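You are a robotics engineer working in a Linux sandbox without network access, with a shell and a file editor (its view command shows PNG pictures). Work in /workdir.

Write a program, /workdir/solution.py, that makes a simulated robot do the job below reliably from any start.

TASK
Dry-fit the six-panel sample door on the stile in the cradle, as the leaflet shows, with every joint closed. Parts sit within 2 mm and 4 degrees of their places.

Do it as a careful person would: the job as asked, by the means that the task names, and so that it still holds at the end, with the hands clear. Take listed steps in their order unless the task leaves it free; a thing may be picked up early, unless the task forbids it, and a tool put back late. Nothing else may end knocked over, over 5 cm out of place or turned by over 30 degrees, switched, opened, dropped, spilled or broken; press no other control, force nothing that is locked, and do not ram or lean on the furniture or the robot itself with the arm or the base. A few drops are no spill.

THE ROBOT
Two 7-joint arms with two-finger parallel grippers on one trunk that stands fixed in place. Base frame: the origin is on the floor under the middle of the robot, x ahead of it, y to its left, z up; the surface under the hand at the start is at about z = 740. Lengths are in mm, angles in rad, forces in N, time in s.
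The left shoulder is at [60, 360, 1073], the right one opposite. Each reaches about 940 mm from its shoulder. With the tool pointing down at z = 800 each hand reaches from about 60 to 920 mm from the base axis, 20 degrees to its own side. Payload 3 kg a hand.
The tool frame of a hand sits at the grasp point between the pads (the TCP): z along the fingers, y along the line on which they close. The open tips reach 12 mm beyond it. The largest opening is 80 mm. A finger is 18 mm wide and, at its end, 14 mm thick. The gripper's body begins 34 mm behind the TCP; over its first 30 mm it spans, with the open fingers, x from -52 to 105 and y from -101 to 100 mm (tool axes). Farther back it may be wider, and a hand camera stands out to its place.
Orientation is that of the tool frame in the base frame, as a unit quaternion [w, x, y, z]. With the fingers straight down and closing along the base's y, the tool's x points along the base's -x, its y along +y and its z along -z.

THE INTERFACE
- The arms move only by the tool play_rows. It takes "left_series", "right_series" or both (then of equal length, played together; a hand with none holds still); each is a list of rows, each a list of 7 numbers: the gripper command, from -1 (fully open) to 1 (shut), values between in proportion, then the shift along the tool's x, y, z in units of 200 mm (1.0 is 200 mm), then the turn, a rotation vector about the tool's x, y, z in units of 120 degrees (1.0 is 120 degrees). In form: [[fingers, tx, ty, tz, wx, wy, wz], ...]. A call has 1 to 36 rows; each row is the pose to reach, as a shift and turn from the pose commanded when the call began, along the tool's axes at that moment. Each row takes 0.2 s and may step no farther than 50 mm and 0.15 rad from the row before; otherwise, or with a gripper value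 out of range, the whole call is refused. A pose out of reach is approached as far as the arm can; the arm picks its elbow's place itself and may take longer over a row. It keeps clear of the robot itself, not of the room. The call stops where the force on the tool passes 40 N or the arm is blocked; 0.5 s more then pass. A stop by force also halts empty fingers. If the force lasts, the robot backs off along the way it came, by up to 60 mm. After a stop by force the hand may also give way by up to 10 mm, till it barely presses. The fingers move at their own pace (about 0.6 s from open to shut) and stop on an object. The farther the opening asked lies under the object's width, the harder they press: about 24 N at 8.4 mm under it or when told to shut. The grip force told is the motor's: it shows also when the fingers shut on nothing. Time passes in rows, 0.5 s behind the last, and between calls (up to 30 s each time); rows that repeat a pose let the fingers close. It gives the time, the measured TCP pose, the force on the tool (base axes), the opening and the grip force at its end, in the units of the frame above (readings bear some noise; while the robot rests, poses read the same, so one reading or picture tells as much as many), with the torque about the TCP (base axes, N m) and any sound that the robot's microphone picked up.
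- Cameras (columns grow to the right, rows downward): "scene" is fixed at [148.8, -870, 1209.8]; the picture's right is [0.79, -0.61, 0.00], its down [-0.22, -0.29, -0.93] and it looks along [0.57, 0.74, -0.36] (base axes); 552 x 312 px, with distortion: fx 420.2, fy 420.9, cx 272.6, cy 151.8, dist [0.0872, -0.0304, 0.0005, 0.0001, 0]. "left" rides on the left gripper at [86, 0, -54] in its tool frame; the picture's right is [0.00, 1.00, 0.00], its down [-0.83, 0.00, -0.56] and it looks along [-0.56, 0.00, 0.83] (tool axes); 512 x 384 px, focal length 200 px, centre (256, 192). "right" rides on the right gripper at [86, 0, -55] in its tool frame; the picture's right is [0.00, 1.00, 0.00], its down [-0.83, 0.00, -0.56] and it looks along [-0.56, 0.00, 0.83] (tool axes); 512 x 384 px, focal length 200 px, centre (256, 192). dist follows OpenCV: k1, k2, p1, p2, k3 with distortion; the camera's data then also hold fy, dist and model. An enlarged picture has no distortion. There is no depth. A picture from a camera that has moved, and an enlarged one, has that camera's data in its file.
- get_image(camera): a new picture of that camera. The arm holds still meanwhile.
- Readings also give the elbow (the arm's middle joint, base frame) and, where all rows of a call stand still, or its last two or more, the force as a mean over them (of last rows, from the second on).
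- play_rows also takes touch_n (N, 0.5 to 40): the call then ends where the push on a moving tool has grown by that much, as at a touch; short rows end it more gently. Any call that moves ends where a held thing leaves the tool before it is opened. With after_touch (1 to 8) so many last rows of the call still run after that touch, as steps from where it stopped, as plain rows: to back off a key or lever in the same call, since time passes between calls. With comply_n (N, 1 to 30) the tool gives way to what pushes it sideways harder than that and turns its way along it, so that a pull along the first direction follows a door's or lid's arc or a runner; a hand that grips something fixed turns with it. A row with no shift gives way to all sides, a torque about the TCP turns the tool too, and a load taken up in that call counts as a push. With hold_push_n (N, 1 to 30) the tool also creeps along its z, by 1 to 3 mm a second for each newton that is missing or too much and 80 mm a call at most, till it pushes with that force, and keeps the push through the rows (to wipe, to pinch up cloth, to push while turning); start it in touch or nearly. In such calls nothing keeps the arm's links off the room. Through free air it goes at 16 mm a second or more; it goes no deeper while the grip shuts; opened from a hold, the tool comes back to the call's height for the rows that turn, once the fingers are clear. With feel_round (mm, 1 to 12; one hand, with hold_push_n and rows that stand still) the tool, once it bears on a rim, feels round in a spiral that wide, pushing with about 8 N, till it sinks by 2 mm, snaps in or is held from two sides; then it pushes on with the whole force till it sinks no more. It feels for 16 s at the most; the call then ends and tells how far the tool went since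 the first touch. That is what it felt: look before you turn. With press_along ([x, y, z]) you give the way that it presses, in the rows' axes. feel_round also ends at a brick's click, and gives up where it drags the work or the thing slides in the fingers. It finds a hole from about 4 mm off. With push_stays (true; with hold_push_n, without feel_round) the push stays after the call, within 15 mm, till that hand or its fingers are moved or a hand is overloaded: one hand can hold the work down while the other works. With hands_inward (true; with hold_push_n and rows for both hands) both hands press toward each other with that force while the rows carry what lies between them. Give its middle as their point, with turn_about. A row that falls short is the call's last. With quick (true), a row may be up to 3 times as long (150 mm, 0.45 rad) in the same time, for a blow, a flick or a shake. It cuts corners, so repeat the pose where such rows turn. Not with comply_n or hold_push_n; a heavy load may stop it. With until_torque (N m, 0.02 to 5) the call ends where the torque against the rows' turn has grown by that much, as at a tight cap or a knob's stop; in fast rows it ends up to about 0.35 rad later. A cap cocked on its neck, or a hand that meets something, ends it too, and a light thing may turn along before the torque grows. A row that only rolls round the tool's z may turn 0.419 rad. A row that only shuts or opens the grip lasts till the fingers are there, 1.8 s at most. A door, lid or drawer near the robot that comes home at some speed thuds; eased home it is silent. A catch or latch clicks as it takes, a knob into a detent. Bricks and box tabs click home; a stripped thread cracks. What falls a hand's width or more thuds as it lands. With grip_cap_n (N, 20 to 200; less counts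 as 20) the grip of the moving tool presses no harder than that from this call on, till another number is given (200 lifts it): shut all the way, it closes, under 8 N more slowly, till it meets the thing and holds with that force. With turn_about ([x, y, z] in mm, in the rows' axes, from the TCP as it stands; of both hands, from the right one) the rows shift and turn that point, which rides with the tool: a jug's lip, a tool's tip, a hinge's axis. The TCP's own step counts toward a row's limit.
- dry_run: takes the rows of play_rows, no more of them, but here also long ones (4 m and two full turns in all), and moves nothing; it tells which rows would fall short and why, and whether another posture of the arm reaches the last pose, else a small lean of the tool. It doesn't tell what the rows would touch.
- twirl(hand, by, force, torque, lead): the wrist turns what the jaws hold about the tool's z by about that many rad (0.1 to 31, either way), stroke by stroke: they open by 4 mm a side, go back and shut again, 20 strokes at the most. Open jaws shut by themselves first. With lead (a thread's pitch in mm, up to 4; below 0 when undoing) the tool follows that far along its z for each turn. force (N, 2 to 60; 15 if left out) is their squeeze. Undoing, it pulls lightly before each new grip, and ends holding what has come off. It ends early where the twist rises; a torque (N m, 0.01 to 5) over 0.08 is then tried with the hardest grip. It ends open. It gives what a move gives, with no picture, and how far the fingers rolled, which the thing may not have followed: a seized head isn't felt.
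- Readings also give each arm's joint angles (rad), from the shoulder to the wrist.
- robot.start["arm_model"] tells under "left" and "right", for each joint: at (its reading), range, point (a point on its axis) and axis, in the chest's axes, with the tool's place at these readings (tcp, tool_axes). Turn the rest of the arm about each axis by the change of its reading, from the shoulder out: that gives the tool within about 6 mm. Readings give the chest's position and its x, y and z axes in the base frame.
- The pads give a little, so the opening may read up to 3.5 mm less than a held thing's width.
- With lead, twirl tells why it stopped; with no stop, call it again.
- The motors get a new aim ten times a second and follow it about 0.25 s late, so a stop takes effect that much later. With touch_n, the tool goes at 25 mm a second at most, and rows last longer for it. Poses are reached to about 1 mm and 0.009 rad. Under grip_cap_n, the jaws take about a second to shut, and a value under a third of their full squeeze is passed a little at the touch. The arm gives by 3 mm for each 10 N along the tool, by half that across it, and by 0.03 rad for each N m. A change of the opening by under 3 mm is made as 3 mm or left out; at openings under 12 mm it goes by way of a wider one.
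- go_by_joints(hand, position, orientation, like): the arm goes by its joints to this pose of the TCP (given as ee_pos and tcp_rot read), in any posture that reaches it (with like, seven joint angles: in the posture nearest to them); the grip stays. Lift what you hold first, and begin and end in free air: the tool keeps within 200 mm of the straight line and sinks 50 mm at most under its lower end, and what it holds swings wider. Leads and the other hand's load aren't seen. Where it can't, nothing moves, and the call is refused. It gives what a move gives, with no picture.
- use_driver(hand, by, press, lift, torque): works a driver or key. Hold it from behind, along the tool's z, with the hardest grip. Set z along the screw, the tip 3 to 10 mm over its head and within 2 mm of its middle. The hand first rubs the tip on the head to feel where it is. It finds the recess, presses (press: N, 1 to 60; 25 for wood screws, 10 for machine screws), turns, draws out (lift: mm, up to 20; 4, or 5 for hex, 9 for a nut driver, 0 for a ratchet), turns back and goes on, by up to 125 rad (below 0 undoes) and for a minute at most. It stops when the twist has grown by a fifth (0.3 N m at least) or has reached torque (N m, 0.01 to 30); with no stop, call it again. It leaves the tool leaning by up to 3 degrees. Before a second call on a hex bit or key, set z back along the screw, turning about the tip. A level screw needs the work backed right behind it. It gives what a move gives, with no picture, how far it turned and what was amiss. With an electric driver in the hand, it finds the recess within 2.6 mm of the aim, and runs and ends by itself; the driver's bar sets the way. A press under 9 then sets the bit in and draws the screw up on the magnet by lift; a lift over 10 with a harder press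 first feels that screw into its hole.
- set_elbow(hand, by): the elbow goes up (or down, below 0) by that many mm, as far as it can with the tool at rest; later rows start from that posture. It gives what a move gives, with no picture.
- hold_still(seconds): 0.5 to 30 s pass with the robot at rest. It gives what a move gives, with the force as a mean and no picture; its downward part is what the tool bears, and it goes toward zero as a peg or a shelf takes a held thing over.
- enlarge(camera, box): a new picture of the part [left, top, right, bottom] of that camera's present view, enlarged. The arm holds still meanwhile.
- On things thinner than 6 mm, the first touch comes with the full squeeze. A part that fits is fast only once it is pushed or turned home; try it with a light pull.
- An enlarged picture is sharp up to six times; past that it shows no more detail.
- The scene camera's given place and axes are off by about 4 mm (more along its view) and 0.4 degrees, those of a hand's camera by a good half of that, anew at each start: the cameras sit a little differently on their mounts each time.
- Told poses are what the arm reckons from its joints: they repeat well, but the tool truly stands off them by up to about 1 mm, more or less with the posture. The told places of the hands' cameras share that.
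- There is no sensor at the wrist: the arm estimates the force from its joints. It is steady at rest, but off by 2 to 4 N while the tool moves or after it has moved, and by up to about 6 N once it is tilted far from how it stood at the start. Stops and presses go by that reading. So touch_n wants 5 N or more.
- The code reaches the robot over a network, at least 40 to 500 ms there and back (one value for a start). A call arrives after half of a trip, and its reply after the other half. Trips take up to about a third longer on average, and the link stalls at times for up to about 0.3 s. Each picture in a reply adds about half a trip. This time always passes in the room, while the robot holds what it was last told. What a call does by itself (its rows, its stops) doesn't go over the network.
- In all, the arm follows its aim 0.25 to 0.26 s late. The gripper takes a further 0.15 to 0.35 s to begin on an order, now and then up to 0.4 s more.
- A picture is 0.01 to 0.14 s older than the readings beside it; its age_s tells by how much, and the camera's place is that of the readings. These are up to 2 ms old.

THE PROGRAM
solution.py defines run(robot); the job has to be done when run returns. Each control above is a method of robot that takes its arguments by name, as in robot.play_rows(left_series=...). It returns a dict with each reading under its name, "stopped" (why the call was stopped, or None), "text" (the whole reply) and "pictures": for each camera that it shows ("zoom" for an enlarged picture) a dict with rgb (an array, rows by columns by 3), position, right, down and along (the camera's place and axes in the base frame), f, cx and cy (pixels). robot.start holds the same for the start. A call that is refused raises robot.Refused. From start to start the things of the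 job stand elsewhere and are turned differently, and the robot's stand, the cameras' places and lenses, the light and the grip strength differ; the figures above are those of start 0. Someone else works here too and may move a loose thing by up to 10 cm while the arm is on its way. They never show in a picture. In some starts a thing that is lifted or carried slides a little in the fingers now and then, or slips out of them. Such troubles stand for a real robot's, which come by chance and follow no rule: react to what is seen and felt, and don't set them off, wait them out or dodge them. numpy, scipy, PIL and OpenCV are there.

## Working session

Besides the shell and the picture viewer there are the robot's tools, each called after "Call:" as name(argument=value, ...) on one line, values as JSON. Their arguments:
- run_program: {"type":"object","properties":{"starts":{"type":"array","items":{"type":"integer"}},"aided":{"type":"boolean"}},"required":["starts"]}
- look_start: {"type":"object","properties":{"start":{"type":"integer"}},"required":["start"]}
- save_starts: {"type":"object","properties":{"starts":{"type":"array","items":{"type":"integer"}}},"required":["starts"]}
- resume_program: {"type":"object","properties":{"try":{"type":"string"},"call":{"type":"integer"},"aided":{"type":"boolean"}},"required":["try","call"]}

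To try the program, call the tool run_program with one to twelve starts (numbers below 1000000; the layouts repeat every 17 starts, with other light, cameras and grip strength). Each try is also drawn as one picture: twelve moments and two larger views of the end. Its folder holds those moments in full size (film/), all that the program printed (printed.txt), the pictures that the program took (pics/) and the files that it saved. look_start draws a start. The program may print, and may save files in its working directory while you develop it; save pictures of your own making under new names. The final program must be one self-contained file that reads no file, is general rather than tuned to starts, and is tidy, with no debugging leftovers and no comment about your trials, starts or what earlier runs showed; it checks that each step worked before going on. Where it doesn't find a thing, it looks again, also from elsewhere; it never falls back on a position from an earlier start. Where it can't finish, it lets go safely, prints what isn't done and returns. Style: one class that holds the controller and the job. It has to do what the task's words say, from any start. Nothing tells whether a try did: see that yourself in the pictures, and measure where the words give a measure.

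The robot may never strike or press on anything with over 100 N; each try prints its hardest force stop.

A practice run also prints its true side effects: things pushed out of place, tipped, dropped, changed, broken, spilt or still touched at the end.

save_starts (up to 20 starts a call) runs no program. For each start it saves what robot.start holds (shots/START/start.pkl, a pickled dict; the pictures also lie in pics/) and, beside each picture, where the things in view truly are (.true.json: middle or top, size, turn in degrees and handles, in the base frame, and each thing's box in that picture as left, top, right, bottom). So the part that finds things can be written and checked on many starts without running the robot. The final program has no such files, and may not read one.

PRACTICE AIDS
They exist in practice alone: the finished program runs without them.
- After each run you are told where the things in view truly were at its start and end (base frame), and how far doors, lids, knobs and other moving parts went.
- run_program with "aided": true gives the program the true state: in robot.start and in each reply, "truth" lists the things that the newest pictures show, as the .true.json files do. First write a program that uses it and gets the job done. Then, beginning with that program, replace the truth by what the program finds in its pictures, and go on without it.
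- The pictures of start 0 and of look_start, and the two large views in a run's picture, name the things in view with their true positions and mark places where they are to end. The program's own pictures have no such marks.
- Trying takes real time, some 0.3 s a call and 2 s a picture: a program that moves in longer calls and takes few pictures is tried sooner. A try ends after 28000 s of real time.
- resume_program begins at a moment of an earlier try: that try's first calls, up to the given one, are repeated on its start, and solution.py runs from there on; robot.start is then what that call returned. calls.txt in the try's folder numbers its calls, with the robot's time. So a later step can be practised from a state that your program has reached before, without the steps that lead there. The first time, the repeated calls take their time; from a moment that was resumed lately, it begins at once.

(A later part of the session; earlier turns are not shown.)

View /workdir/pics/a.png

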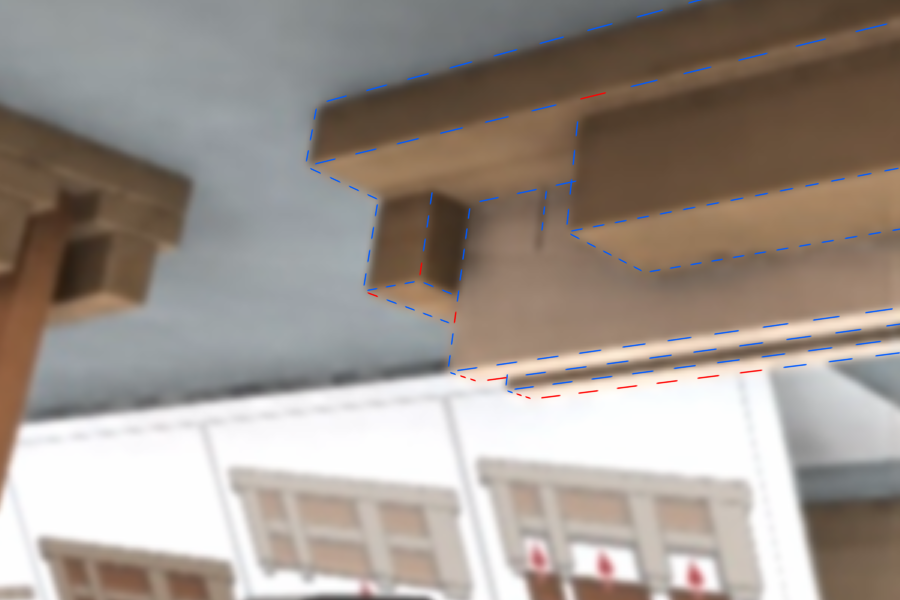

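```bash
cd /workdir; ls; ls dev; wc -l dev/p*.py; cat dev/build.py; cat dev/ed.py; cat dev/x3.py
```

```text
data
dev
lst.py
pics
runs
shots
solution.py
start0
PACK
__pycache__
base.py
base2.py
build.py
data.py
ed.py
kin.py
lg.sh
meas.py
mock.py
mont.py
p1_geom.py
p2_shapes.py
p3_vision.py
p4_arm.py
p4b_grasps.py
p5_find.py
p6_motion.py
p7_look.py
p8_plan.py
p9_act.py
runmock.sh
t1.py
t10.py
t11.py
t12.py
t13.py
t14.py
t15.py
t16.py
t17.py
t18.py
t19.py
t2.py
t3.py
t4.py
t5.py
t6.py
t7.py
t8.py
t9.py
t_cal.py
top.py
util.py
x1.py
x2.py
x3.py
xa.py
    96 dev/p1_geom.py
   180 dev/p2_shapes.py
   177 dev/p3_vision.py
   107 dev/p4_arm.py
    84 dev/p4b_grasps.py
   341 dev/p5_find.py
   205 dev/p6_motion.py
   185 dev/p7_look.py
   180 dev/p8_plan.py
   379 dev/p9_act.py
  1934 total
import glob,sys
src=''.join(open(f).read() for f in sorted(glob.glob('/workdir/dev/p[0-9]*_*.py')))
if __name__=='__main__':
    open('/workdir/solution.py','w').write(src+''.join(f"\nexec(compile(open('/workdir/dev/{f}').read(),'{f}','exec'))\n" for f in sys.argv[1:]))
def sub(f,a,b,n=1):
    s=open(f).read(); assert a in s,(f,a); open(f,'w').write(s.replace(a,b) if n==0 else s.replace(a,b,n))
def cut(f,a,b,new):
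    s=open(f).read(); i=s.index(a); j=s.index(b,i) if b else len(s); open(f,'w').write(s[:i]+new+s[j:])
import os,pickle,time,traceback,sys
np.set_printoptions(precision=2,suppress=True,linewidth=170)
_f=open('log.txt','w'); os.makedirs('ov',exist_ok=True); os.makedirs('st',exist_ok=True)
_S=SimpleNamespace(n=0,depth=0,truth={},ov=0,t0=time.time())
def _nm(t): return t.kind.replace(' muntin','M').replace(' rail','R').replace(' panel','P').replace('medium','med')
def _pp(T): return '('+' '.join(f'{v:.1f}' for v in T[:3,3])+'|'+' '.join(f'{v:.1f}' for v in Rotation.from_matrix(T[:3,:3]).as_euler('ZYX',degrees=True))+')'
def _log(*a): print(' '*_S.depth+' '.join(str(x) for x in a),file=_f,flush=True)
def _tr(t):
    c=[v for v in _S.truth if v['name'].replace('door ','').replace('raised ','').split()[-1]==t.kind.split()[-1]]
    if not c: return ''
    v=min(c,key=lambda v:length(t.pose[:3,3]-v['centre'])); d=t.pose[:3,3]-v['centre']
    return f"[true {v['centre']} y{v['yaw']} t{v['tilt']}{' ERR' if abs(d).max()>2.5 else ''}]"
def _rgb(p): return np.clip(np.exp(p.tone/TONES)-40,0,255).astype(np.uint8)
def _draw(p,things):
    im=_rgb(p)
    for t in things:
        i=seen_samples(p,t,things)
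        if not len(i): continue
        s,o,scale,_=edge_offsets(p,t,i,.7); ok=(s>.015)&(abs(o)<np.maximum(1,.7*scale))
        d=t.shape.along[i]*t.shape.span[i,None]*.2
        a=project(p,apply(t.pose,t.shape.at[i]-d))[0]; b=project(p,apply(t.pose,t.shape.at[i]+d))[0]
        for x,y,k in zip(a,b,ok): cv2.line(im,tuple((x*16).clip(-1e6,1e6).astype(int).tolist()),tuple((y*16).clip(-1e6,1e6).astype(int).tolist()),(0,90,255) if k else (255,0,0),1,cv2.LINE_AA,4)
    return im
def _ov(s,pictures):
    names=[]
    for p in pictures:
        _S.ov+=1; cv2.imwrite(f'ov/{_S.ov}.jpg',_draw(p,s.things)[...,::-1],[1,88]); names.append(_S.ov)
    return 'ov'+','.join(map(str,names))
def _pack(s,pictures,name,**more):
    V=[dict(rgb=cv2.imencode('.jpg',_rgb(p),[1,96])[1],pose=p.pose,f=p.f,centre=p.centre+.5,screens=p.screens,tool=p.tool,hand=p.hand) for p in pictures]
    pickle.dump(dict(V=V,things=[(t.kind,t.pose) for t in s.things],truth=_S.truth,**more),open(f'st/{name}.pkl','wb'))
_B=DoorFitter
def _state(s):
    P=[CRADLE]+[p for st in STEPS for p in st]; ix=lambda t:s.things.index(t)
    def enc(v):
        if isinstance(v,Record) and v in s.things: return ('T',ix(v))
        if isinstance(v,Record) and v in P: return ('P',P.index(v))
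        if isinstance(v,dict): return ('D',[(enc(a),enc(b)) for a,b in v.items()])
        if isinstance(v,(list,tuple,set)): return ('L',type(v),[enc(a) for a in v])
        if isinstance(v,Record): return ('R',{a:enc(b) for a,b in vars(v).items() if a!='shape'})
        return ('V',v)
    return dict(things=[{k:v for k,v in vars(t).items() if k!='shape'} for t in s.things],rest={k:enc(v) for k,v in vars(s).items() if k not in('robot','readings','things')})
def _restore(s,d):
    P=[CRADLE]+[p for st in STEPS for p in st]
    s.things=[make_thing(t['kind'],t['pose']) for t in d['things']]
    for a,b in zip(s.things,d['things']): vars(a).update(b)
    def dec(v):
        if v[0]=='T': return s.things[v[1]]
        if v[0]=='P': return P[v[1]]
        if v[0]=='D': return {dec(a):dec(b) for a,b in v[1]}
        if v[0]=='L': return v[1](dec(a) for a in v[2])
        if v[0]=='R': return Record(**{a:dec(b) for a,b in v[1].items()})
        return v[1]
    vars(s).update({k:dec(v) for k,v in d['rest'].items()})
class DoorFitter(_B):
    def call(s,name,**a):
        _S.n+=1
        try: r=super().call(name,**a)
        except s.robot.Refused as e: _log(f'#{_S.n} REFUSED',name,str(e)[:300],a.get('hand'),np.round(a.get('like',0),2),'other',s.tool(OTHER[a.get('hand','left')])[:3,3].round()); raise
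        if r.get('truth') and name=='get_image': _S.truth=r['truth']
        h='left' if 'left_series' in a else 'right' if 'right_series' in a else a.get('hand')
        if r.get('stopped') or 'touch_n' in a or 'hold_push_n' in a:
            _log(f'#{_S.n}',name,h,{k:v for k,v in a.items() if k in('touch_n','hold_push_n','comply_n')},'F',r.get(f'{h}_ft_force'),s.tool(h)[:3,3].round(1),'STOP '+str(r['stopped'])[:110] if r.get('stopped') else '')
        if name=='go_by_joints' and abs(s.joints(h)-a['like']).max()>.3: _log('posture off',(s.joints(h)-a['like']).round(2))
        for l in r.get('text','').split('\n'):
            if any(w in l.lower() for w in('sound','heard','thud')): _log('SOUND',l[:200])
        return r
    def observe(s,t,pictures,pivot,moves,landmarks):
        b=t.pose; c=[p.pose for p in pictures]; t0=time.process_time()
        if os.path.exists('/workdir/dev/PACK'): _pack(s,pictures,f'o{_S.ov+1}',free=[s.things.index(t)],pivot=pivot,moves=moves,landmarks=[s.things.index(x) for x in landmarks],fitted=[s.things.index(x) for x in s.fitted.values()],held={h:s.things.index(x) for h,(x,_) in s.held.items()},tools={h:s.tool(h) for h in HANDS})
        r=super().observe(t,pictures,pivot,moves,landmarks)
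        _log('see',_nm(t),_pp(t.pose),_tr(t),'d','%.1f/%.1f'%apart(b,t.pose),'cam',' '.join('%.1f'%apart(x,p.pose)[0] for x,p in zip(c,pictures)),'sh%.2f'%r,_ov(s,pictures),'%.0fs'%(time.process_time()-t0))
        return r
    def sweep(s,*a):
        P=super().sweep(*a); _pack(s,P,f'sweep{_S.n}'); return P
    def circle(s,*a):
        P=super().circle(*a); _pack(s,P,f'circle{_S.n}'); return P
    def survey(s,*a,**k):
        _log('survey',a); super().survey(*a,**k)
        _log('lacking',s.lacking(),' '.join(_nm(t)+str(t.pose[:3,3].round().astype(int)) for t in s.things))
    def __init__(s,robot):
        super().__init__(robot)
        if s.robot.start['time_s']>1:
            import glob
            for f in sorted(glob.glob(f"/workdir/runs/*_start*/st/at_*_{s.robot.start['time_s']:.1f}.pkl"))[::-1]:
                d=pickle.load(open(f,'rb'))
                if abs(d['q']-np.r_[s.joints('left'),s.joints('right')]).max()<.01:
                    _restore(s,d); _S.n=d['n']; _log('restored',f); return
            raise SystemExit('no state')
    def advance(s):
        pickle.dump(dict(_state(s),n=_S.n,q=np.r_[s.joints('left'),s.joints('right')]),open(f"st/at_{_S.n}_{s.readings['time_s']:.1f}.pkl",'wb'))
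        _log(f"== call {_S.n} t={s.readings['time_s']:.0f} real={time.time()-_S.t0:.0f} fitted={len(s.fitted)-1}")
        if os.path.exists('/workdir/dev/STOP') or os.path.exists('STOP'): raise SystemExit('stopped by hand')
        return super().advance()
    def note(s,m,*a): _log('MISHAP',m); return super().note(m,*a)
def _wrap(name,fmt):
    if not hasattr(DoorFitter,name): return
    f=getattr(DoorFitter,name)
    def g(s,*a,**k):
        try: _log(name.upper(),fmt(s,*a,**k))
        except Exception as e: _log(name.upper(),'?')
        _S.depth+=1
        try: return f(s,*a,**k)
        finally: _S.depth-=1
    setattr(DoorFitter,name,g)
def _gd(g,pose): return f"ax{abs(g.tool[:3,1]).argmax()} at{(g.tool[:3,3]+PAD*g.tool[:3,2]).round()} z{(pose@g.tool)[:3,2].round(1)} c{g.cost:.1f}"
_wrap('pick_up',lambda s,h,t,g:f"{h} {_nm(t)} {_gd(g,t.pose)} lean{apart(g.meet,g.tool)[1]:.0f}")
_wrap('hand_over',lambda s,h,t,p:f"{h} {_nm(t)} {_gd(p.taker,np.eye(4))}")
_wrap('insert',lambda s,h,t,p,f:f"{h} {_nm(t)} {_gd(f,f.pose)} rel{f.pose[2,3]-s.seat(p)[2,3]:.0f}")
_wrap('seat_home',lambda s,p,t,h:f"{_nm(t)} from {h:.1f}")
_wrap('close_on',lambda s,h,t,g:f"{h} {_nm(t)}")
_wrap('lay_down',lambda s,h,t,*a:f"{h} {_nm(t)}")
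_wrap('drag',lambda s,t,w:f"{w.hand} {_nm(t)} o{w.opening} {w.corners[1][:2].round()}{w.corners[2][:2].round()} z{w.tips[:3,2].round(1)}")
_wrap('examine',lambda s,t:f"{_nm(t)}")
_wrap('press',lambda s,t,*a:f"{_nm(t)} {np.round(a,2)}")
_wrap('let_go',lambda s,h,*a:f"{h} gap{s.gap(h):.1f} grip{s.readings[h+'_grasp_force']:.0f} F{s.readings[h+'_ft_force']}")
def run(robot):
    try: DoorFitter(robot).run()
    except SystemExit as e: _log(e)
    except Exception: _log(traceback.format_exc()); raise
    _log('END real',round(time.time()-_S.t0),'cpu',round(time.process_time()),'MB',__import__('resource').getrusage(0).ru_maxrss//1000)
```

```bash
cd /workdir/dev; cat p1_geom.py p2_shapes.py
```

```text
"""Dry-fits the six-panel sample door on the stile in the cradle.

Lengths are in mm, angles in rad. A pose is a 4 x 4 matrix. A part's own frame has x along the
stiles, y through the door's thickness and z up, as the part stands in the finished door.
"""
import functools
import itertools
from types import SimpleNamespace

import cv2
import numpy as np
from scipy.sparse.csgraph import dijkstra
from scipy.spatial import ConvexHull
from scipy.spatial.transform import Rotation

HANDS = ("left", "right")
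OTHER = dict(zip(HANDS, HANDS[::-1]))
UP = np.array([0.0, 0.0, 1.0])
rad = np.radians
inv = np.linalg.inv


# ---------------------------------------------------------------- poses

def length(v):
    return np.linalg.norm(v, axis=-1)


def unit(v):
    return v / np.maximum(length(v), 1e-9)[..., None]


def rot(axis, angle):
    """Rotation matrices about the coordinate axis 0, 1 or 2."""
    angle = np.asarray(angle, float)
    i, j = (axis + 1) % 3, (axis + 2) % 3
    R = np.zeros(angle.shape + (3, 3))
    R[..., axis, axis] = 1
    R[..., i, i] = R[..., j, j] = np.cos(angle)
    R[..., j, i] = np.sin(angle)
    R[..., i, j] = -np.sin(angle)
    return R


def frame(R=np.eye(3), p=(0, 0, 0)):
    R, p = np.asarray(R, float), np.asarray(p, float)
    T = np.zeros(np.broadcast_shapes(R.shape[:-2], p.shape[:-1]) + (4, 4))
    T[..., :3, :3], T[..., :3, 3], T[..., 3, 3] = R, p, 1
    return T


def shift(x=0.0, y=0.0, z=0.0):
    return frame(p=(x, y, z))


def turn(axis, degrees):
    return frame(rot(axis, rad(degrees)))


def from_twist(v):
    return frame(Rotation.from_rotvec(v[3:]).as_matrix(), v[:3])


def to_twist(T):
    return np.r_[T[:3, 3], Rotation.from_matrix(T[:3, :3]).as_rotvec()]


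def apply(T, points):
    return points @ np.swapaxes(T[..., :3, :3], -1, -2) + (T[..., None, :3, 3] if T.ndim > 2 else T[:3, 3])


def apart(A, B):
    """Distance and angle in degrees between two poses."""
    v = to_twist(inv(A) @ B)
    return length(v[:3]), np.degrees(length(v[3:]))


def between(A, B, share):
    return A @ from_twist(to_twist(inv(A) @ B) * share)




def waypoints(corners):
    """Ten points on each of the two legs between three corners."""
    return np.concatenate([np.linspace(corners[..., k, :], corners[..., k + 1, :], 10, axis=-2) for k in (0, 1)], -2)


def level(T):
    """The pose with its z turned upright."""
    return frame(rot(2, np.arctan2(T[1, 0], T[0, 0])), T[:3, 3])


def slides(pivot, xs, zs, angles):
    """Moves in the x-z plane of pivot: shifts, and turns about its y."""
    return [pivot @ shift(x, 0, z) @ turn(1, angle) @ inv(pivot) for x, z, angle in itertools.product(xs, zs, angles)]
# ---------------------------------------------------------------- shapes

GROOVE, DEPTH, THICK = 3.6, 6.0, 11.0   # half width and depth of the grooves, half thickness of the frame
RAILS = {"bottom rail": (56, -171.0, (1,)), "lock rail": (44, -41.0, (-1, 1)),
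         "frieze rail": (30, 108.0, (-1, 1)), "top rail": (30, 184.0, (-1,))}   # width, place, grooved sides
BAYS = {"medium": (80, -103.0), "long": (112, 37.0), "short": (46, 146.0)}      # width, place
SLOTS = (-75, 0, 75)   # of the panel holder


def block(*spans):
    """Corners of a box; each span is a half size or a (low, high) pair."""
    return np.array(list(itertools.product(*[s if np.ndim(s) else (-s, s) for s in spans])), float)


def both_sides(points, axis):
    return [points, points * np.where(np.arange(3) == axis, -1, 1)]


def depth_in(planes, points):
    """How deep points lie in the union of convex pieces; below 0 outside."""
    return -(np.einsum("pkj,nj->npk", planes[..., :3], points) + planes[..., 3]).max(2).min(1)


def along_line(a, b, n1, n2):
    """Samples of an edge: place, direction, the normals on both sides and the length each stands for."""
    count = int(np.clip(length(b - a) / 4, 3, 48))
    return np.array([np.r_[a + (k + 0.5) / count * (b - a), unit(b - a), n1, n2, length(b - a) / count]
                     for k in range(count)])


def make_shape(pieces, boxes=None, flips=(), marks=(), twins=()):
    """A solid of convex pieces with samples of its outer edges.

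    flips are the axes of its half-turn symmetries, marks further lines on it (two ends and a normal),
    twins the turns after which it looks nearly the same.
    """
    hulls = [ConvexHull(p) for p in pieces]
    planes = [np.unique(h.equations.round(5) + 0.0, axis=0) for h in hulls]
    most = max(map(len, planes))
    planes = np.array([np.resize(p, (most, 4)) for p in planes])
    samples, lines = [along_line(a, b, n, n) for a, b, n in np.array(marks, float)], []
    for hull in hulls:
        for i, j in ((i, j) for i, near in enumerate(hull.neighbors) for j in near if i < j):
            n1, n2 = hull.equations[[i, j], :3]
            a, b = hull.points[np.intersect1d(hull.simplices[i], hull.simplices[j])]
            if n1 @ n2 > 0.95 or length(b - a) < 4:
                continue
            line = along_line(a, b, n1, n2)
            bare = np.all([depth_in(planes, line[:, :3] + 0.05 * n - 0.2 * unit(other - n * (n @ other))) < 0
                           for n, other in ((n1, n2), (n2, n1))], 0)
            samples.append(line[bare])
            if bare.all() and length(b - a) > 25:
                lines.append((a, b))
    samples = np.concatenate(samples)
    boxes = np.array([(p.min(0), p.max(0)) for p in boxes or pieces])
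    flips = [np.eye(4)] + [turn(axis, 180) for axis in flips]
    alike = [min(tuple(apply(f, line).round(1).ravel()) for f in flips) for ends in np.array(lines) for line in (ends, ends[::-1])]
    return SimpleNamespace(
        planes=planes, boxes=boxes, corners=np.concatenate(pieces), low=boxes[:, 0].min(0), high=boxes[:, 1].max(0), lines=np.reshape(sorted(set(alike)), (-1, 2, 3)),
        at=samples[:, :3], along=samples[:, 3:6], normals=samples[:, 6:12].reshape(-1, 2, 3), span=samples[:, 12],
        flips=flips, twins=twins)


def stile_shape():
    cuts = [-211] + [x + s * (w / 2 - DEPTH + 0.3) for w, x, _ in RAILS.values() for s in (-1, 1)] + [211]
    cheeks = both_sides(block(211, (GROOVE, THICK), 16), 1)
    webs = [block(span, GROOVE, (-5, 16 - DEPTH)) for span in np.reshape(cuts, (-1, 2))]
    pencil = [((x, -THICK, -16), (x, THICK, -16), -UP) for x in cuts[1:-1]]
    pencil += [((x, s * THICK, -16), (x, s * THICK, -7), (0, s, 0)) for x in cuts[1:-1] for s in (-1, 1)]
    return make_shape(cheeks + webs + [block(211, GROOVE, (-16, -5))], [block(211, THICK, 16)], marks=pencil)


def rail_shape(width, grooves):
    half = width / 2
    core = block([s * (half - DEPTH * (s in grooves)) for s in (-1, 1)], GROOVE, 63)
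    tenon = np.r_[block(half - DEPTH, 3.3, 81.4), block(half - DEPTH - 1.6, 1.7, 83)]
    return make_shape(both_sides(block(half, (GROOVE, THICK), 63), 1) + [core, tenon],
                      [block(half, THICK, 63), tenon], (0, 1, 2) if len(grooves) == 2 else (0,))


def muntin_shape(bay):
    half = bay / 2 - 0.55
    stub = np.r_[block(half + 5, 3, 6), block(half + 4, 2, 7)]
    return make_shape(both_sides(block(half, (GROOVE, THICK), 13), 1) + [block(half, GROOVE, 13 - DEPTH), stub],
                      [block(half, THICK, 13), stub], (0, 1, 2))


def panel_shape(bay):
    half = bay / 2 + 4.9
    slab = np.r_[block(half, 3, 29), block(half - 1.5, 1.5, 30.5)]
    field = np.r_[block(half - 7, 3, 23.5), block(half - 15.7, 7, 14.6)]
    return make_shape([slab, field], [slab, block(half - 13, 7, 17)], (0, 1, 2), twins=[turn(1, 90)] * (half < 35))


def cradle_shape():
    jaws = [b for side in both_sides(block((110, 170), (11.5, 31.5), (-16, 3.8)), 0) for b in both_sides(side, 1)]
    stops = both_sides(block((211.6, 224.8), 19.7, (-16, 1.8)), 0)
    return make_shape([block(225, 35.5, (-28, -16))] + jaws + stops, flips=(2,))


def panel_holder_shape():
    walls = [wall + (0, y, 0) for y in SLOTS for wall in both_sides(block(110, (7.4, 15.4), (-6, 14)), 1)]
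    return make_shape([block(110, 95, (-14, -6))] + walls, flips=(2,))


def rail_holder_shape():
    pieces = [block(85, 70, (-14, -6)), block(85, 41.4, (-6, 14))] + both_sides(block(85, (48.6, 70), (-6, 14)), 1)
    return make_shape(pieces, flips=(2,))


def leaflet_shape():
    board = apply(shift(y=-22.8, z=-3.8) @ turn(0, -29.8), block(210, (0, 2), 148.5))
    slices = [block(210, (y, 97), (z, z + 53)) for y, z in zip(np.arange(-97, 30, 26.8), np.arange(-132.5, 132, 53))]
    return make_shape([board], slices)


def finger_shape():
    """The edges of a finger that its own camera sees, from the middle of the pad's face."""
    lines = [((7.75, 9.25, 10.55), (8.6, 9.15, -5.25)), ((-8.6, 8, -5.4), (-8.7, 0, -5.15)),
             ((8.7, 7.96, -5.55), (-8.55, 8, -5.4)), ((8.75, 13.9, -5.6), (8.8, 13.8, 8)),
             ((8.4, 16, -6.1), (9.6, 26.4, -24.1)), ((8.2, 8.7, -6.1), (9.5, 19.06, -24.1)),
             ((-8.6, 8.15, -6.1), (-7.4, 13.6, -24.1)), ((7.75, 1, 10.55), (7.75, 9, 10.55))]
    return make_shape([block(1, (4, 5), 1)], marks=[(a, b, (1, 0, 0)) for a, b in lines])


SHAPES = {"finger": finger_shape(), "leaflet": leaflet_shape(), "stile": stile_shape(), "cradle": cradle_shape(),
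          "panel holder": panel_holder_shape(), "rail holder": rail_holder_shape(),
          **{name: rail_shape(width, grooves) for name, (width, _, grooves) in RAILS.items()},
          **{f"{name} muntin": muntin_shape(bay) for name, (bay, _) in BAYS.items()},
          **{f"{name} panel": panel_shape(bay) for name, (bay, _) in BAYS.items()}}


STOCK = {kind: 2 if kind.endswith(("stile", "panel")) else 1 for kind in SHAPES if kind != "finger"}
FIXTURES = ("cradle", "leaflet", "panel holder", "rail holder")


class Record(SimpleNamespace):
    """Named values that are equal only to themselves."""
    __eq__, __ne__, __hash__ = object.__eq__, object.__ne__, object.__hash__


def make_thing(kind, pose):
    return Record(kind=kind, shape=SHAPES[kind], pose=pose, grooves=np.zeros(2), examined=False, shifts=0)


def hand_boxes(gap, back=0.0):
    """The gripper and the last link in the tool frame, drawn back by up to back: six boxes of the fingers, then the rest."""
    boxes = HAND - np.outer((back, 0), UP)
    return boxes + np.multiply.outer(np.asarray(gap) / 2, np.outer([1, -1] * 3 + [0] * 6, (0, 1, 0))[:, None])


HAND = np.array([(p.min(0), p.max(0)) for p in [
    *both_sides(block(9, (0, 14.2), (-7, 12)), 1), *both_sides(block(10, (7, 22), (-18, -7)), 1),
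    *both_sides(block(11, (2, 26), (-34, -18)), 1), block(24, 103, (-105, -32)), block((-54, -22), 19, (-82, -41)),
    block((66, 108), 18, (-84, -41)), block((22, 68), 8, (-98, -64)), block(46, 103, (-147, -103)), block(46, 46, (-255, -145))]])


# ---------------------------------------------------------------- the door

def make_place(kind, x, z, entry, releases, turned=0):
    """Where a part goes, in the frame of the stile in the cradle.

    entry is the height over its seat at which it meets the door, releases those at which it may be let go.
    """
    return Record(kind=kind, seat=shift(x, 0, z) @ turn(0, turned), entry=entry, releases=releases)


def make_steps():
    rails = [make_place(name, x, 79, 20, (0,)) for name, (_, x, _) in RAILS.items()]
    infill = [[make_place(f"{name} {part}", x, z, entry, releases) for name, (_, x) in BAYS.items()]
              for part, z, entry, releases in (("panel", 40.5, 152, (40, 52, 72, 80, 90, 107)),
                                               ("muntin", 78, 97, (28, 34, 42, 52, 62)),
                                               ("panel", 115.5, 77, (0, 8, 16, 24, 29, 36)))]
    return [[make_place("stile", 0, 0, 20, (0, 4, 8))], rails, *infill, [make_place("stile", 0, 158, 20, (0, 6, 12), 180)]]


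CRADLE = make_place("cradle", 0, 0, 0, ())
STEPS = make_steps()
BASE, TOP = STEPS[0][0], STEPS[-1][0]
DOOR_BOX = np.array([[(-214, -14, -16), (214, 14, 180)]], float)
```

```bash
cd /workdir/dev; cat p3_vision.py p4_arm.py p4b_grasps.py
```

```text
# ---------------------------------------------------------------- fitting shapes to pictures

TONES = np.float32(8000)   # steps for each unit of log brightness
SURE = 0.6                 # the share of its edges that must show for a part to count as seen


def make_picture(rgb, pose, f, centre, screens=()):
    """screens are the (pose, boxes) of the robot's own parts that may hide things."""
    tone = cv2.GaussianBlur(np.log(np.asarray(rgb, np.float32) + 40), (0, 0), 0.9)
    return Record(tone=(tone * TONES).astype(np.uint16), pose=pose, f=f, centre=np.array(centre) - 0.5,
                  screens=list(screens), size=np.array(tone.shape[1::-1]))


def project(picture, points):
    """Pixel places and depths of points."""
    local = apply(inv(picture.pose), points)
    depth = np.maximum(local[..., 2], 1e-3)
    return picture.centre + picture.f * local[..., :2] / depth[..., None], depth


def in_frame(picture, pixels, border=4):
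    return ((pixels > border) & (pixels < picture.size - 1 - border)).all(-1)


def sample(image, pixels):
    return cv2.remap(image, pixels.astype(np.float32), None, cv2.INTER_LINEAR, borderMode=cv2.BORDER_REPLICATE)


def through_box(eye, points, low, high):
    """Which sight lines pass through a box."""
    way = points - eye
    way = np.where(abs(way) < 1e-9, 1e-9, way)
    a, b = (low - eye) / way, (high - eye) / way
    return np.maximum(np.minimum(a, b).max(-1), 0) < np.minimum(np.maximum(a, b).min(-1), 1)


def hidden(eye, points, things, screens=(), own=None):
    """Which points can't be seen from eye. Things other than own count a little larger than they are."""
    out = np.zeros(len(points), bool)
    for pose, boxes in screens:
        back = inv(pose)
        out |= through_box(apply(back, eye), apply(back, points)[:, None], boxes[:, 0] - 1, boxes[:, 1] + 1).any(1)
    for thing in things:
        back, shape = inv(thing.pose), thing.shape
        start, ends = apply(back, eye), apply(back, points)
        near = np.flatnonzero(through_box(start, ends, shape.low, shape.high) & ~out)
        if len(near):
            normals, way = shape.planes[..., :3], ends[near] - start
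            rate = np.einsum("pkj,nj->npk", normals, way)
            rate[abs(rate) < 1e-9] = 1e-9
            cross = -(normals @ start + shape.planes[..., 3] + (0.03 if thing is own else 0)) / rate
            enter = np.where(rate < 0, cross, 0).max(2)
            leave = np.minimum(np.where(rate > 0, cross, 1).min(2), 1 - 1.5 / length(way)[:, None])
            out[near] = (enter < leave).any(1)
    return out


def seen_samples(picture, thing, things):
    """Indices of the edge samples of thing that the picture shows."""
    shape, eye = thing.shape, picture.pose[:3, 3]
    sight = unit(apply(inv(thing.pose), eye) - shape.at)
    facing = (shape.normals @ sight[..., None]).max((1, 2)) > 0.05
    facing &= abs((sight * shape.along).sum(1)) < 0.95
    points = apply(thing.pose, shape.at)
    index = np.flatnonzero(facing & in_frame(picture, project(picture, points)[0]))
    others = [t for t in things if t is not thing]
    return index[~hidden(eye, points[index], [thing] + others, picture.screens, thing)] if len(index) else index


def edge_profiles(picture, thing, index, span):
    """Looks across each sample, up to span pixels away, for edges.

    Returns the strength of the edge at each pixel (0 where there is none) and its place, the pixels
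    per mm and how far a shift of the sample (base axes) carries it across.
    """
    R = picture.pose[:3, :3]
    pixels, depth = project(picture, apply(thing.pose, thing.shape.at[index]))
    slant, scale = (pixels - picture.centre) / picture.f, picture.f / depth
    along = thing.shape.along[index] @ thing.pose[:3, :3].T @ R
    tangent = unit(along[:, :2] - slant * along[:, 2:])
    normal = tangent[:, ::-1] * (1, -1)
    steps = np.arange(-np.ceil(span) - 2, np.ceil(span) + 3)
    spots = pixels[:, None] + steps[:, None] * normal[:, None]
    ahead, behind = (sample(picture.tone, spots + side * tangent[:, None]) / TONES for side in (1, -1))
    tone = ahead + behind
    strength = length(tone[:, 2:] - tone[:, :-2]) / 4 - 0.35 * length(ahead - behind)[:, 1:-1]
    before, middle, after = strength[:, :-2], strength[:, 1:-1], strength[:, 2:]
    peaks = np.where((middle >= before) & (middle > after), np.maximum(middle, 0), 0)
    places = steps[2:-2] + np.where(peaks > 0, 0.5 * (before - after) / np.minimum(before - 2 * middle + after, -1e-6), 0)
    return peaks, places, scale, np.c_[normal, -(normal * slant).sum(1)] @ R.T * scale[:, None]


def edge_offsets(picture, thing, index, reach):
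    """Like edge_profiles, but only for each sample's likeliest edge within about reach mm."""
    span = max(2.0, reach * picture.f / np.median(project(picture, apply(thing.pose, thing.shape.at[index]))[1]))
    peaks, places, scale, pull = edge_profiles(picture, thing, index, span)
    best = np.arange(len(index)), (np.sqrt(np.minimum(peaks, 0.2)) * np.exp(-(places / span) ** 2 * 1.5)).argmax(1)
    return peaks[best], places[best], scale, pull


def mover(members, mm, degrees, pivots=None):
    """Things or pictures that a fit moves as one, by about mm and degrees along and about the pivots' axes."""
    spread = np.r_[np.broadcast_to(mm, 3), np.broadcast_to(rad(degrees), 3)]
    return Record(pivots=dict(zip(members, pivots or [members[0].pose] * len(members))), spread=spread)


def displace(m, twist):
    for member, pivot in m.pivots.items():
        member.pose = pivot @ from_twist(twist) @ inv(pivot) @ member.pose


def leverage(m, picture, thing, index, pull):
    """How far a twist of the mover carries the samples across their edges in a picture."""
    sign, T = (1, m.pivots[thing]) if thing in m.pivots else (-1, m.pivots[picture])
    arms = apply(thing.pose, thing.shape.at[index]) - T[:3, 3]
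    return sign * np.hstack([pull @ T[:3, :3], np.cross(arms, pull) @ T[:3, :3]])


def rough_fit(m, shown, things, pictures, span=24):
    """Tries many twists of a mover and makes the one that lays the most samples on edges."""
    found, levers = [], []
    for thing, picture in itertools.product(shown, pictures):
        if (thing in m.pivots) != (picture in m.pivots) and len(index := seen_samples(picture, thing, things)):
            peaks, _, scale, pull = edge_profiles(picture, thing, index, span)
            found.append(np.clip(peaks / 0.04 - 0.25, 0, 1) * np.minimum(3 / scale, 1)[:, None])
            levers.append(leverage(m, picture, thing, index, pull) * m.spread)
    if not found:
        return
    stride = sum(map(len, found)) // 400 + 1
    found, levers = (np.concatenate(rows)[::stride].astype(np.float32) for rows in (found, levers))
    best, random = np.zeros((1, 6)), np.random.default_rng(0)
    for size, blur in ((1, 1.6), (0.35, 1.1), (0.12, 0.8)):
        table = np.minimum(cv2.GaussianBlur(found, (0, 1), blur) * 2.5 * blur, 1)
        table[:, [0, -1]] = 0
        tries = np.r_[best, np.resize(best, (1000, 6)) + random.normal(0, size, (1000, 6)), np.zeros((1, 6))]
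        columns = np.clip(tries @ levers.T + span + 0.5, 0, 2 * span).astype(int)
        score = table[np.arange(len(table)), columns].sum(1) - 1.5 * (tries ** 2).sum(1)
        best = tries[np.argsort(-score)[:25]]
    displace(m, best[0] * m.spread)


def fit(movers, shown, things, pictures, reaches=(1.2, 0.8, 0.6)):
    """Shifts the movers till the edges of the shown things match the pictures; all things may hide them."""
    prior = np.concatenate([m.spread for m in movers]) ** -2.0
    moved = np.zeros(len(prior))
    for k, reach in enumerate(reaches):
        if k % 3 == 0:
            seen = [(t, p, used, index) for t in shown for p in pictures
                    if (used := [n for n, m in enumerate(movers) if (t in m.pivots) != (p in m.pivots)])
                    and len(index := seen_samples(p, t, things)) > 2]
        H, g = np.diag(prior), -prior * moved
        for thing, picture, used, index in seen:
            strength, offset, scale, pull = edge_offsets(picture, thing, index, reach)
            spread = np.hypot(0.5, 0.25 * reach * scale)
            weight = 0.3 * np.clip(strength / 0.05 - 0.2, 0, 1) / (1 + (offset / spread) ** 2) ** 2 / spread ** 2
            J = np.hstack([leverage(movers[n], picture, thing, index, pull) for n in used])
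            columns = np.add.outer(6 * np.array(used), np.arange(6)).ravel()
            H[np.ix_(columns, columns)] += J.T @ (J * weight[:, None])
            g[columns] += J.T @ (weight * offset)
        step = np.linalg.solve(H, g)
        moved += step
        for m, twist in zip(movers, step.reshape(-1, 6)):
            displace(m, twist)


def edge_support(thing, things, pictures, slack=0.7):
    """For each edge sample: in how many pictures it should show, and in how many it does."""
    due, found = np.zeros((2, len(thing.shape.at)))
    for picture in pictures:
        index = seen_samples(picture, thing, things)
        if len(index):
            strength, offset, scale, _ = edge_offsets(picture, thing, index, slack)
            due[index] += 1
            found[index] += np.clip(strength / 0.02 - 0.4, 0, 1) * (abs(offset) < np.maximum(1.0, slack * scale))
    return due, found




# ---------------------------------------------------------------- clearances

NOTHING = np.zeros((0, 3, 5))


def solid(pose, boxes):
    """Boxes carried by a pose, as an array (..., box, 3, 5): axes, middle and half size in columns."""
    middle = apply(pose, boxes.mean(-2))
    out = np.empty(middle.shape + (5,))
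    out[..., :3], out[..., 3], out[..., 4] = pose[..., None, :3, :3], middle, np.diff(boxes, axis=-2)[..., 0, :] / 2
    return out


def join(*solids):
    batch = np.broadcast_shapes(*[s.shape[:-3] for s in solids])
    return np.concatenate([np.broadcast_to(s, batch + s.shape[-3:]) for s in solids], -3)


def solid_of(things):
    return join(NOTHING, *[solid(t.pose, t.shape.boxes) for t in things])


def clearance(a, b, enough=20.0):
    """A lower bound of the gap between two solids, up to enough; below 0 where they overlap."""
    batch = np.broadcast_shapes(a.shape[:-3], b.shape[:-3])
    count = int(np.prod(batch))
    spans = [(abs(s[..., :3]) * s[..., None, :, 4]).sum(-1) for s in (a, b)]
    close = True
    for k in range(3):
        close = close & (abs(a[..., :, None, k, 3] - b[..., None, :, k, 3])
                         < spans[0][..., :, None, k] + spans[1][..., None, :, k] + enough)
    *where, i, j = np.nonzero(close)
    a, b = (np.broadcast_to(s, batch + s.shape[-3:])[(*where, n)] for s, n in ((a, i), (b, j)))
    R = np.swapaxes(a[..., :3], 1, 2) @ b[..., :3]
    t = ((b[..., 3] - a[..., 3])[:, None] @ a[..., :3])[:, 0]
    size, ha, hb = abs(R), a[..., 4], b[..., 4]
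    gap = np.maximum((abs(t) - ha - (size * hb[:, None]).sum(2)).max(1),
                     (abs((R * t[..., None]).sum(1)) - hb - (size * ha[..., None]).sum(1)).max(1))
    u, v = [1, 2, 0], [2, 0, 1]
    skew = (abs(t[:, v, None] * R[:, u] - t[:, u, None] * R[:, v]) - ha[:, u, None] * size[:, v]
            - ha[:, v, None] * size[:, u] - hb[:, None, u] * size[..., v] - hb[:, None, v] * size[..., u])
    skew = np.where(size < 0.999, skew / np.sqrt(np.maximum(1 - R ** 2, 1e-6)), -np.inf)
    out = np.full(count, float(enough))
    np.minimum.at(out, np.ravel_multi_index(where, batch) if batch else 0 * i, np.maximum(gap, skew.max((1, 2))))
    return out.reshape(batch)


# ---------------------------------------------------------------- the arms

LIMITS = np.array([(-2.86, 2.86), (-1.727, 1.727), (-2.86, 2.86), (0.467, 3.036),
                   (-2.86, 2.86), (-0.575, 3.124), (-3.647, 2.076)])   # the elbow is straight at 0.467
SHOULDER, UPPER, FORE, WRIST = np.array([(60, -360, 1073), (82.5, 0, 316), (-82.5, 0, 384), (-88, 0, 207)])
MIRROR = {"left": np.diag([1.0, -1, 1, 1]), "right": np.eye(4)}
CAMERA = shift(86, 0, -54) @ turn(1, -34.3) @ turn(2, 90)   # about where it sits in the tool frame
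ROLLS = np.linspace(*LIMITS[6], 66)[1:-1]
FOREARM_BOXES = np.array([[(-50, 40, -200), (50, 130, 52)], [(-56, -56, -400), (56, 90, -130)]], float)
WRIST_BOXES = np.array([[(-132, -50, -82), (-44, 50, 51)], [(-44, -56, -52), (48, 56, 51)]], float)


def link_poses(hand, q):
    """Poses of the forearm's end, the wrist and the tool."""
    R = rot(2, q[..., 0]) @ rot(1, q[..., 1]) @ rot(2, q[..., 2])
    at = SHOULDER + R @ UPPER
    R = R @ rot(1, q[..., 3])
    forearm = frame(R @ rot(2, q[..., 4]), at + R @ FORE)
    wrist = forearm @ frame(rot(1, q[..., 5]))
    return [MIRROR[hand] @ T @ MIRROR[hand] for T in (forearm, wrist, wrist @ frame(rot(2, q[..., 6]), WRIST))]


def arm_solid(hand, q):
    forearm, wrist, _ = link_poses(hand, q)
    return join(solid(forearm, FOREARM_BOXES), solid(wrist, WRIST_BOXES))


def within_reach(hand, tool):
    """A quick test that rules out most tool poses which the arm can't take."""
    to_shoulder = apply(inv(tool), apply(MIRROR[hand], SHOULDER[None]))[..., 0, :]
    return np.hypot(length(to_shoulder[..., :2]) + WRIST[0], to_shoulder[..., 2] + WRIST[2]) < length(UPPER) + length(FORE)


def postures(hand, tool):
    """Joint angles for tool poses, two for each angle of the last joint, and their strains (inf: out of reach)."""
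    T = (MIRROR[hand] @ tool @ MIRROR[hand])[..., None, :, :]
    q7, flipped = np.tile(ROLLS, 2), np.repeat([False, True], len(ROLLS))
    R = T[..., :3, :3] @ rot(2, -q7)
    d = ((SHOULDER - T[..., :3, 3])[..., None, :] @ R)[..., 0, :] + WRIST
    bend = ((d ** 2).sum(-1) - UPPER @ UPPER - FORE @ FORE) / (2 * length(UPPER) * length(FORE))
    q4 = np.arccos(np.clip(bend, -1, 1)) + LIMITS[3, 0]
    v = -FORE - rot(1, -q4) @ UPPER
    sine = -d[..., 1] / v[..., 0]
    q5 = np.arcsin(np.clip(sine, -1, 1))
    q5 = np.where(flipped, -q5 % (2 * np.pi) - np.pi, q5)
    q6 = (np.arctan2(v[..., 0] * np.cos(q5), v[..., 2]) - np.arctan2(d[..., 0], d[..., 2]) + 2) % (2 * np.pi) - 2
    R = R @ rot(1, -q6) @ rot(2, -q5) @ rot(1, -q4)
    s = np.where(R[..., 2, 0] < 0, 1, -1)
    q = np.stack([np.arctan2(s * R[..., 1, 2], s * R[..., 0, 2]), s * np.arccos(np.clip(R[..., 2, 2], -1, 1)),
                  np.arctan2(s * R[..., 2, 1], -s * R[..., 2, 0]), q4, q5, q6, q7 + 0 * q4], -1)
    return q, np.where((abs(bend) < 1) & (abs(sine) < 1), strain(q), np.inf)


def strain(q):
    """How awkward postures are: near a joint's limit, stretched out or twisted."""
    room = np.minimum(q - LIMITS[:, 0], LIMITS[:, 1] - q)
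    cost = 20 * (np.maximum(0, 0.45 - room) ** 2).sum(-1) + (q - (0, 0, 0, 0, 0, 0, -0.3)) ** 2 @ (0.1, 0, 0.15, 0, 0.08, 0, 0.03)
    return np.where(room.min(-1) > 0.08, cost, np.inf)


# ---------------------------------------------------------------- grasps

PAD, TIP = 3.4, 12.3     # how far the pads' middle and the fingertips lie beyond the TCP
PLAY, BACK = 10.0, 45.0  # how much wider than a part the fingers open; the length of a straight approach
RISE, OVER = 70.0, 35.0  # how high a part is lifted; how far over its hosts its way down begins
LEANS = (0, 10, 18)      # by how many degrees the hand may come in askew
TURNS = Rotation.random(1500, random_state=0).as_matrix()


def pick_from(table, index):
    """Rows of a record of arrays."""
    return Record(**{name: np.asarray(column)[index] for name, column in vars(table).items()})


def stack(tables):
    return Record(**{name: np.concatenate([getattr(t, name) for t in tables]) for name in vars(tables[0])})


def grasp_bands(kind):
    """For each axis along which the fingers can close on a part: its width and where the pads' middle may lie."""
    def spread(half, step):
        return np.linspace(-half, half, 2 * int(np.ceil(half / step)) + 1)

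    x = SHAPES[kind].boxes[0, 1, 0]
    if kind == "stile":
        return [(1, 22, spread(180, 30), [0], [-13, -8, 0, 8, 13]), (2, 32, spread(180, 30), [-13.9, -4, 0, 4, 13.9], [0])]
    if kind.endswith("rail"):
        return [(0, 2 * x, [0], [-8, -4, 0, 4, 8], spread(52, 18)), (1, 22, spread(x - 7, 21), [0], spread(52, 18))]
    if kind.endswith("muntin"):
        return [(1, 22, spread(x - 8, 16), [0], [-10, -5, 0, 5, 10]), (2, 26, spread(x - 8, 16), [-4, 0, 4], [0])]
    return [(1, 14, spread(x - 19, 14), [0], [-11, 0, 11]), (2, 61, spread(x - 14, 14), [-4.5, 0, 4.5], [0])]


@functools.cache
def grasps_of(kind, lean=0):
    """Grasps of a part: the tool's pose in the part's frame on the way in (meet) and once it holds (tool).

    With lean, the hand comes in askew by so many degrees and the part turns square as the fingers shut.
    """
    shape, sets = SHAPES[kind], []
    for axis, width, *spots in grasp_bands(kind):
        spots = np.array(list(itertools.product(*spots)), float)
        turns = frame(rot(axis, rad(np.arange(0, 360, 15))) @ np.roll(np.eye(3), axis - 1, 0))
        pads = (frame(p=spots)[:, None, None] @ turns[:, None] @ np.array([np.eye(4), turn(2, 180)])).reshape(-1, 4, 4)
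        at, way = pads[:, :3, 3], pads[:, :3, 2]
        reach_in = ((shape.high + at * np.sign(way)) / np.maximum(abs(way), 1e-6)).min(1)
        cost = (length(at) / 70) ** 2 + abs(at[:, 1]) / 20 + np.maximum(7 - reach_in, 0) / 3 + lean / 5
        for side in {lean, -lean}:
            sets.append(Record(meet=pads @ turn(0, side) @ shift(z=-PAD), tool=pads @ shift(z=-PAD), cost=cost,
                               width=0 * cost + width, opening=0 * cost + min(80, width + PLAY + 0.5 * lean)))
    grasps = stack(sets)
    hands = solid(grasps.meet, hand_boxes(grasps.opening, BACK))
    return pick_from(grasps, clearance(hands, solid(np.eye(4), shape.boxes), 3) > 1.5)


def fingertip_poses(point, along, pitches, yaws=(0,)):
    """Tool poses that set both fingertips side by side, along a level direction, on a point from above."""
    along = unit(along * (1, 1, 0))
    down = frame(np.c_[np.cross(along, -UP), along, -UP], point)
    return np.array([down @ turn(2, yaw + side) @ turn(1, pitch) @ shift(7 * np.sign(pitch), 0, -TIP)
                     for side in (0, 180) for yaw in yaws for pitch in pitches])


def laid_flat(thing, table):
    """The pose that a part takes when it settles on the table."""
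    R = thing.pose[:3, :3]
    upmost = np.where(abs(R[2]) == abs(R[2]).max(), np.sign(R[2]), 0)
    pose = frame(Rotation.align_vectors([UP], [R @ upmost])[0].as_matrix() @ R, thing.pose[:3, 3])
    return shift(z=table - apply(pose, thing.shape.corners)[:, 2].min()) @ pose


def best_few(options, count, random):
    """A varied choice of the feasible options, leaning to the cheap ones."""
    order = np.argsort(options.cost + random.exponential(1.5, len(options.cost)))[:count]
    return pick_from(options, order[np.isfinite(options.cost[order])])


def passing_costs(givers, takers):
    """For each pair of grasps on one part: what handing it over costs; inf where the hands would meet."""
    a, b = (solid(g.tool, hand_boxes(g.width + PLAY, BACK)[:, :-1]) for g in (givers, takers))
    gaps = np.reshape([clearance(one, b, 15) for one in a], (len(a), len(b)))
    return np.where(gaps > 3, 2.5 + 6 / np.maximum(gaps, 3), np.inf)
```

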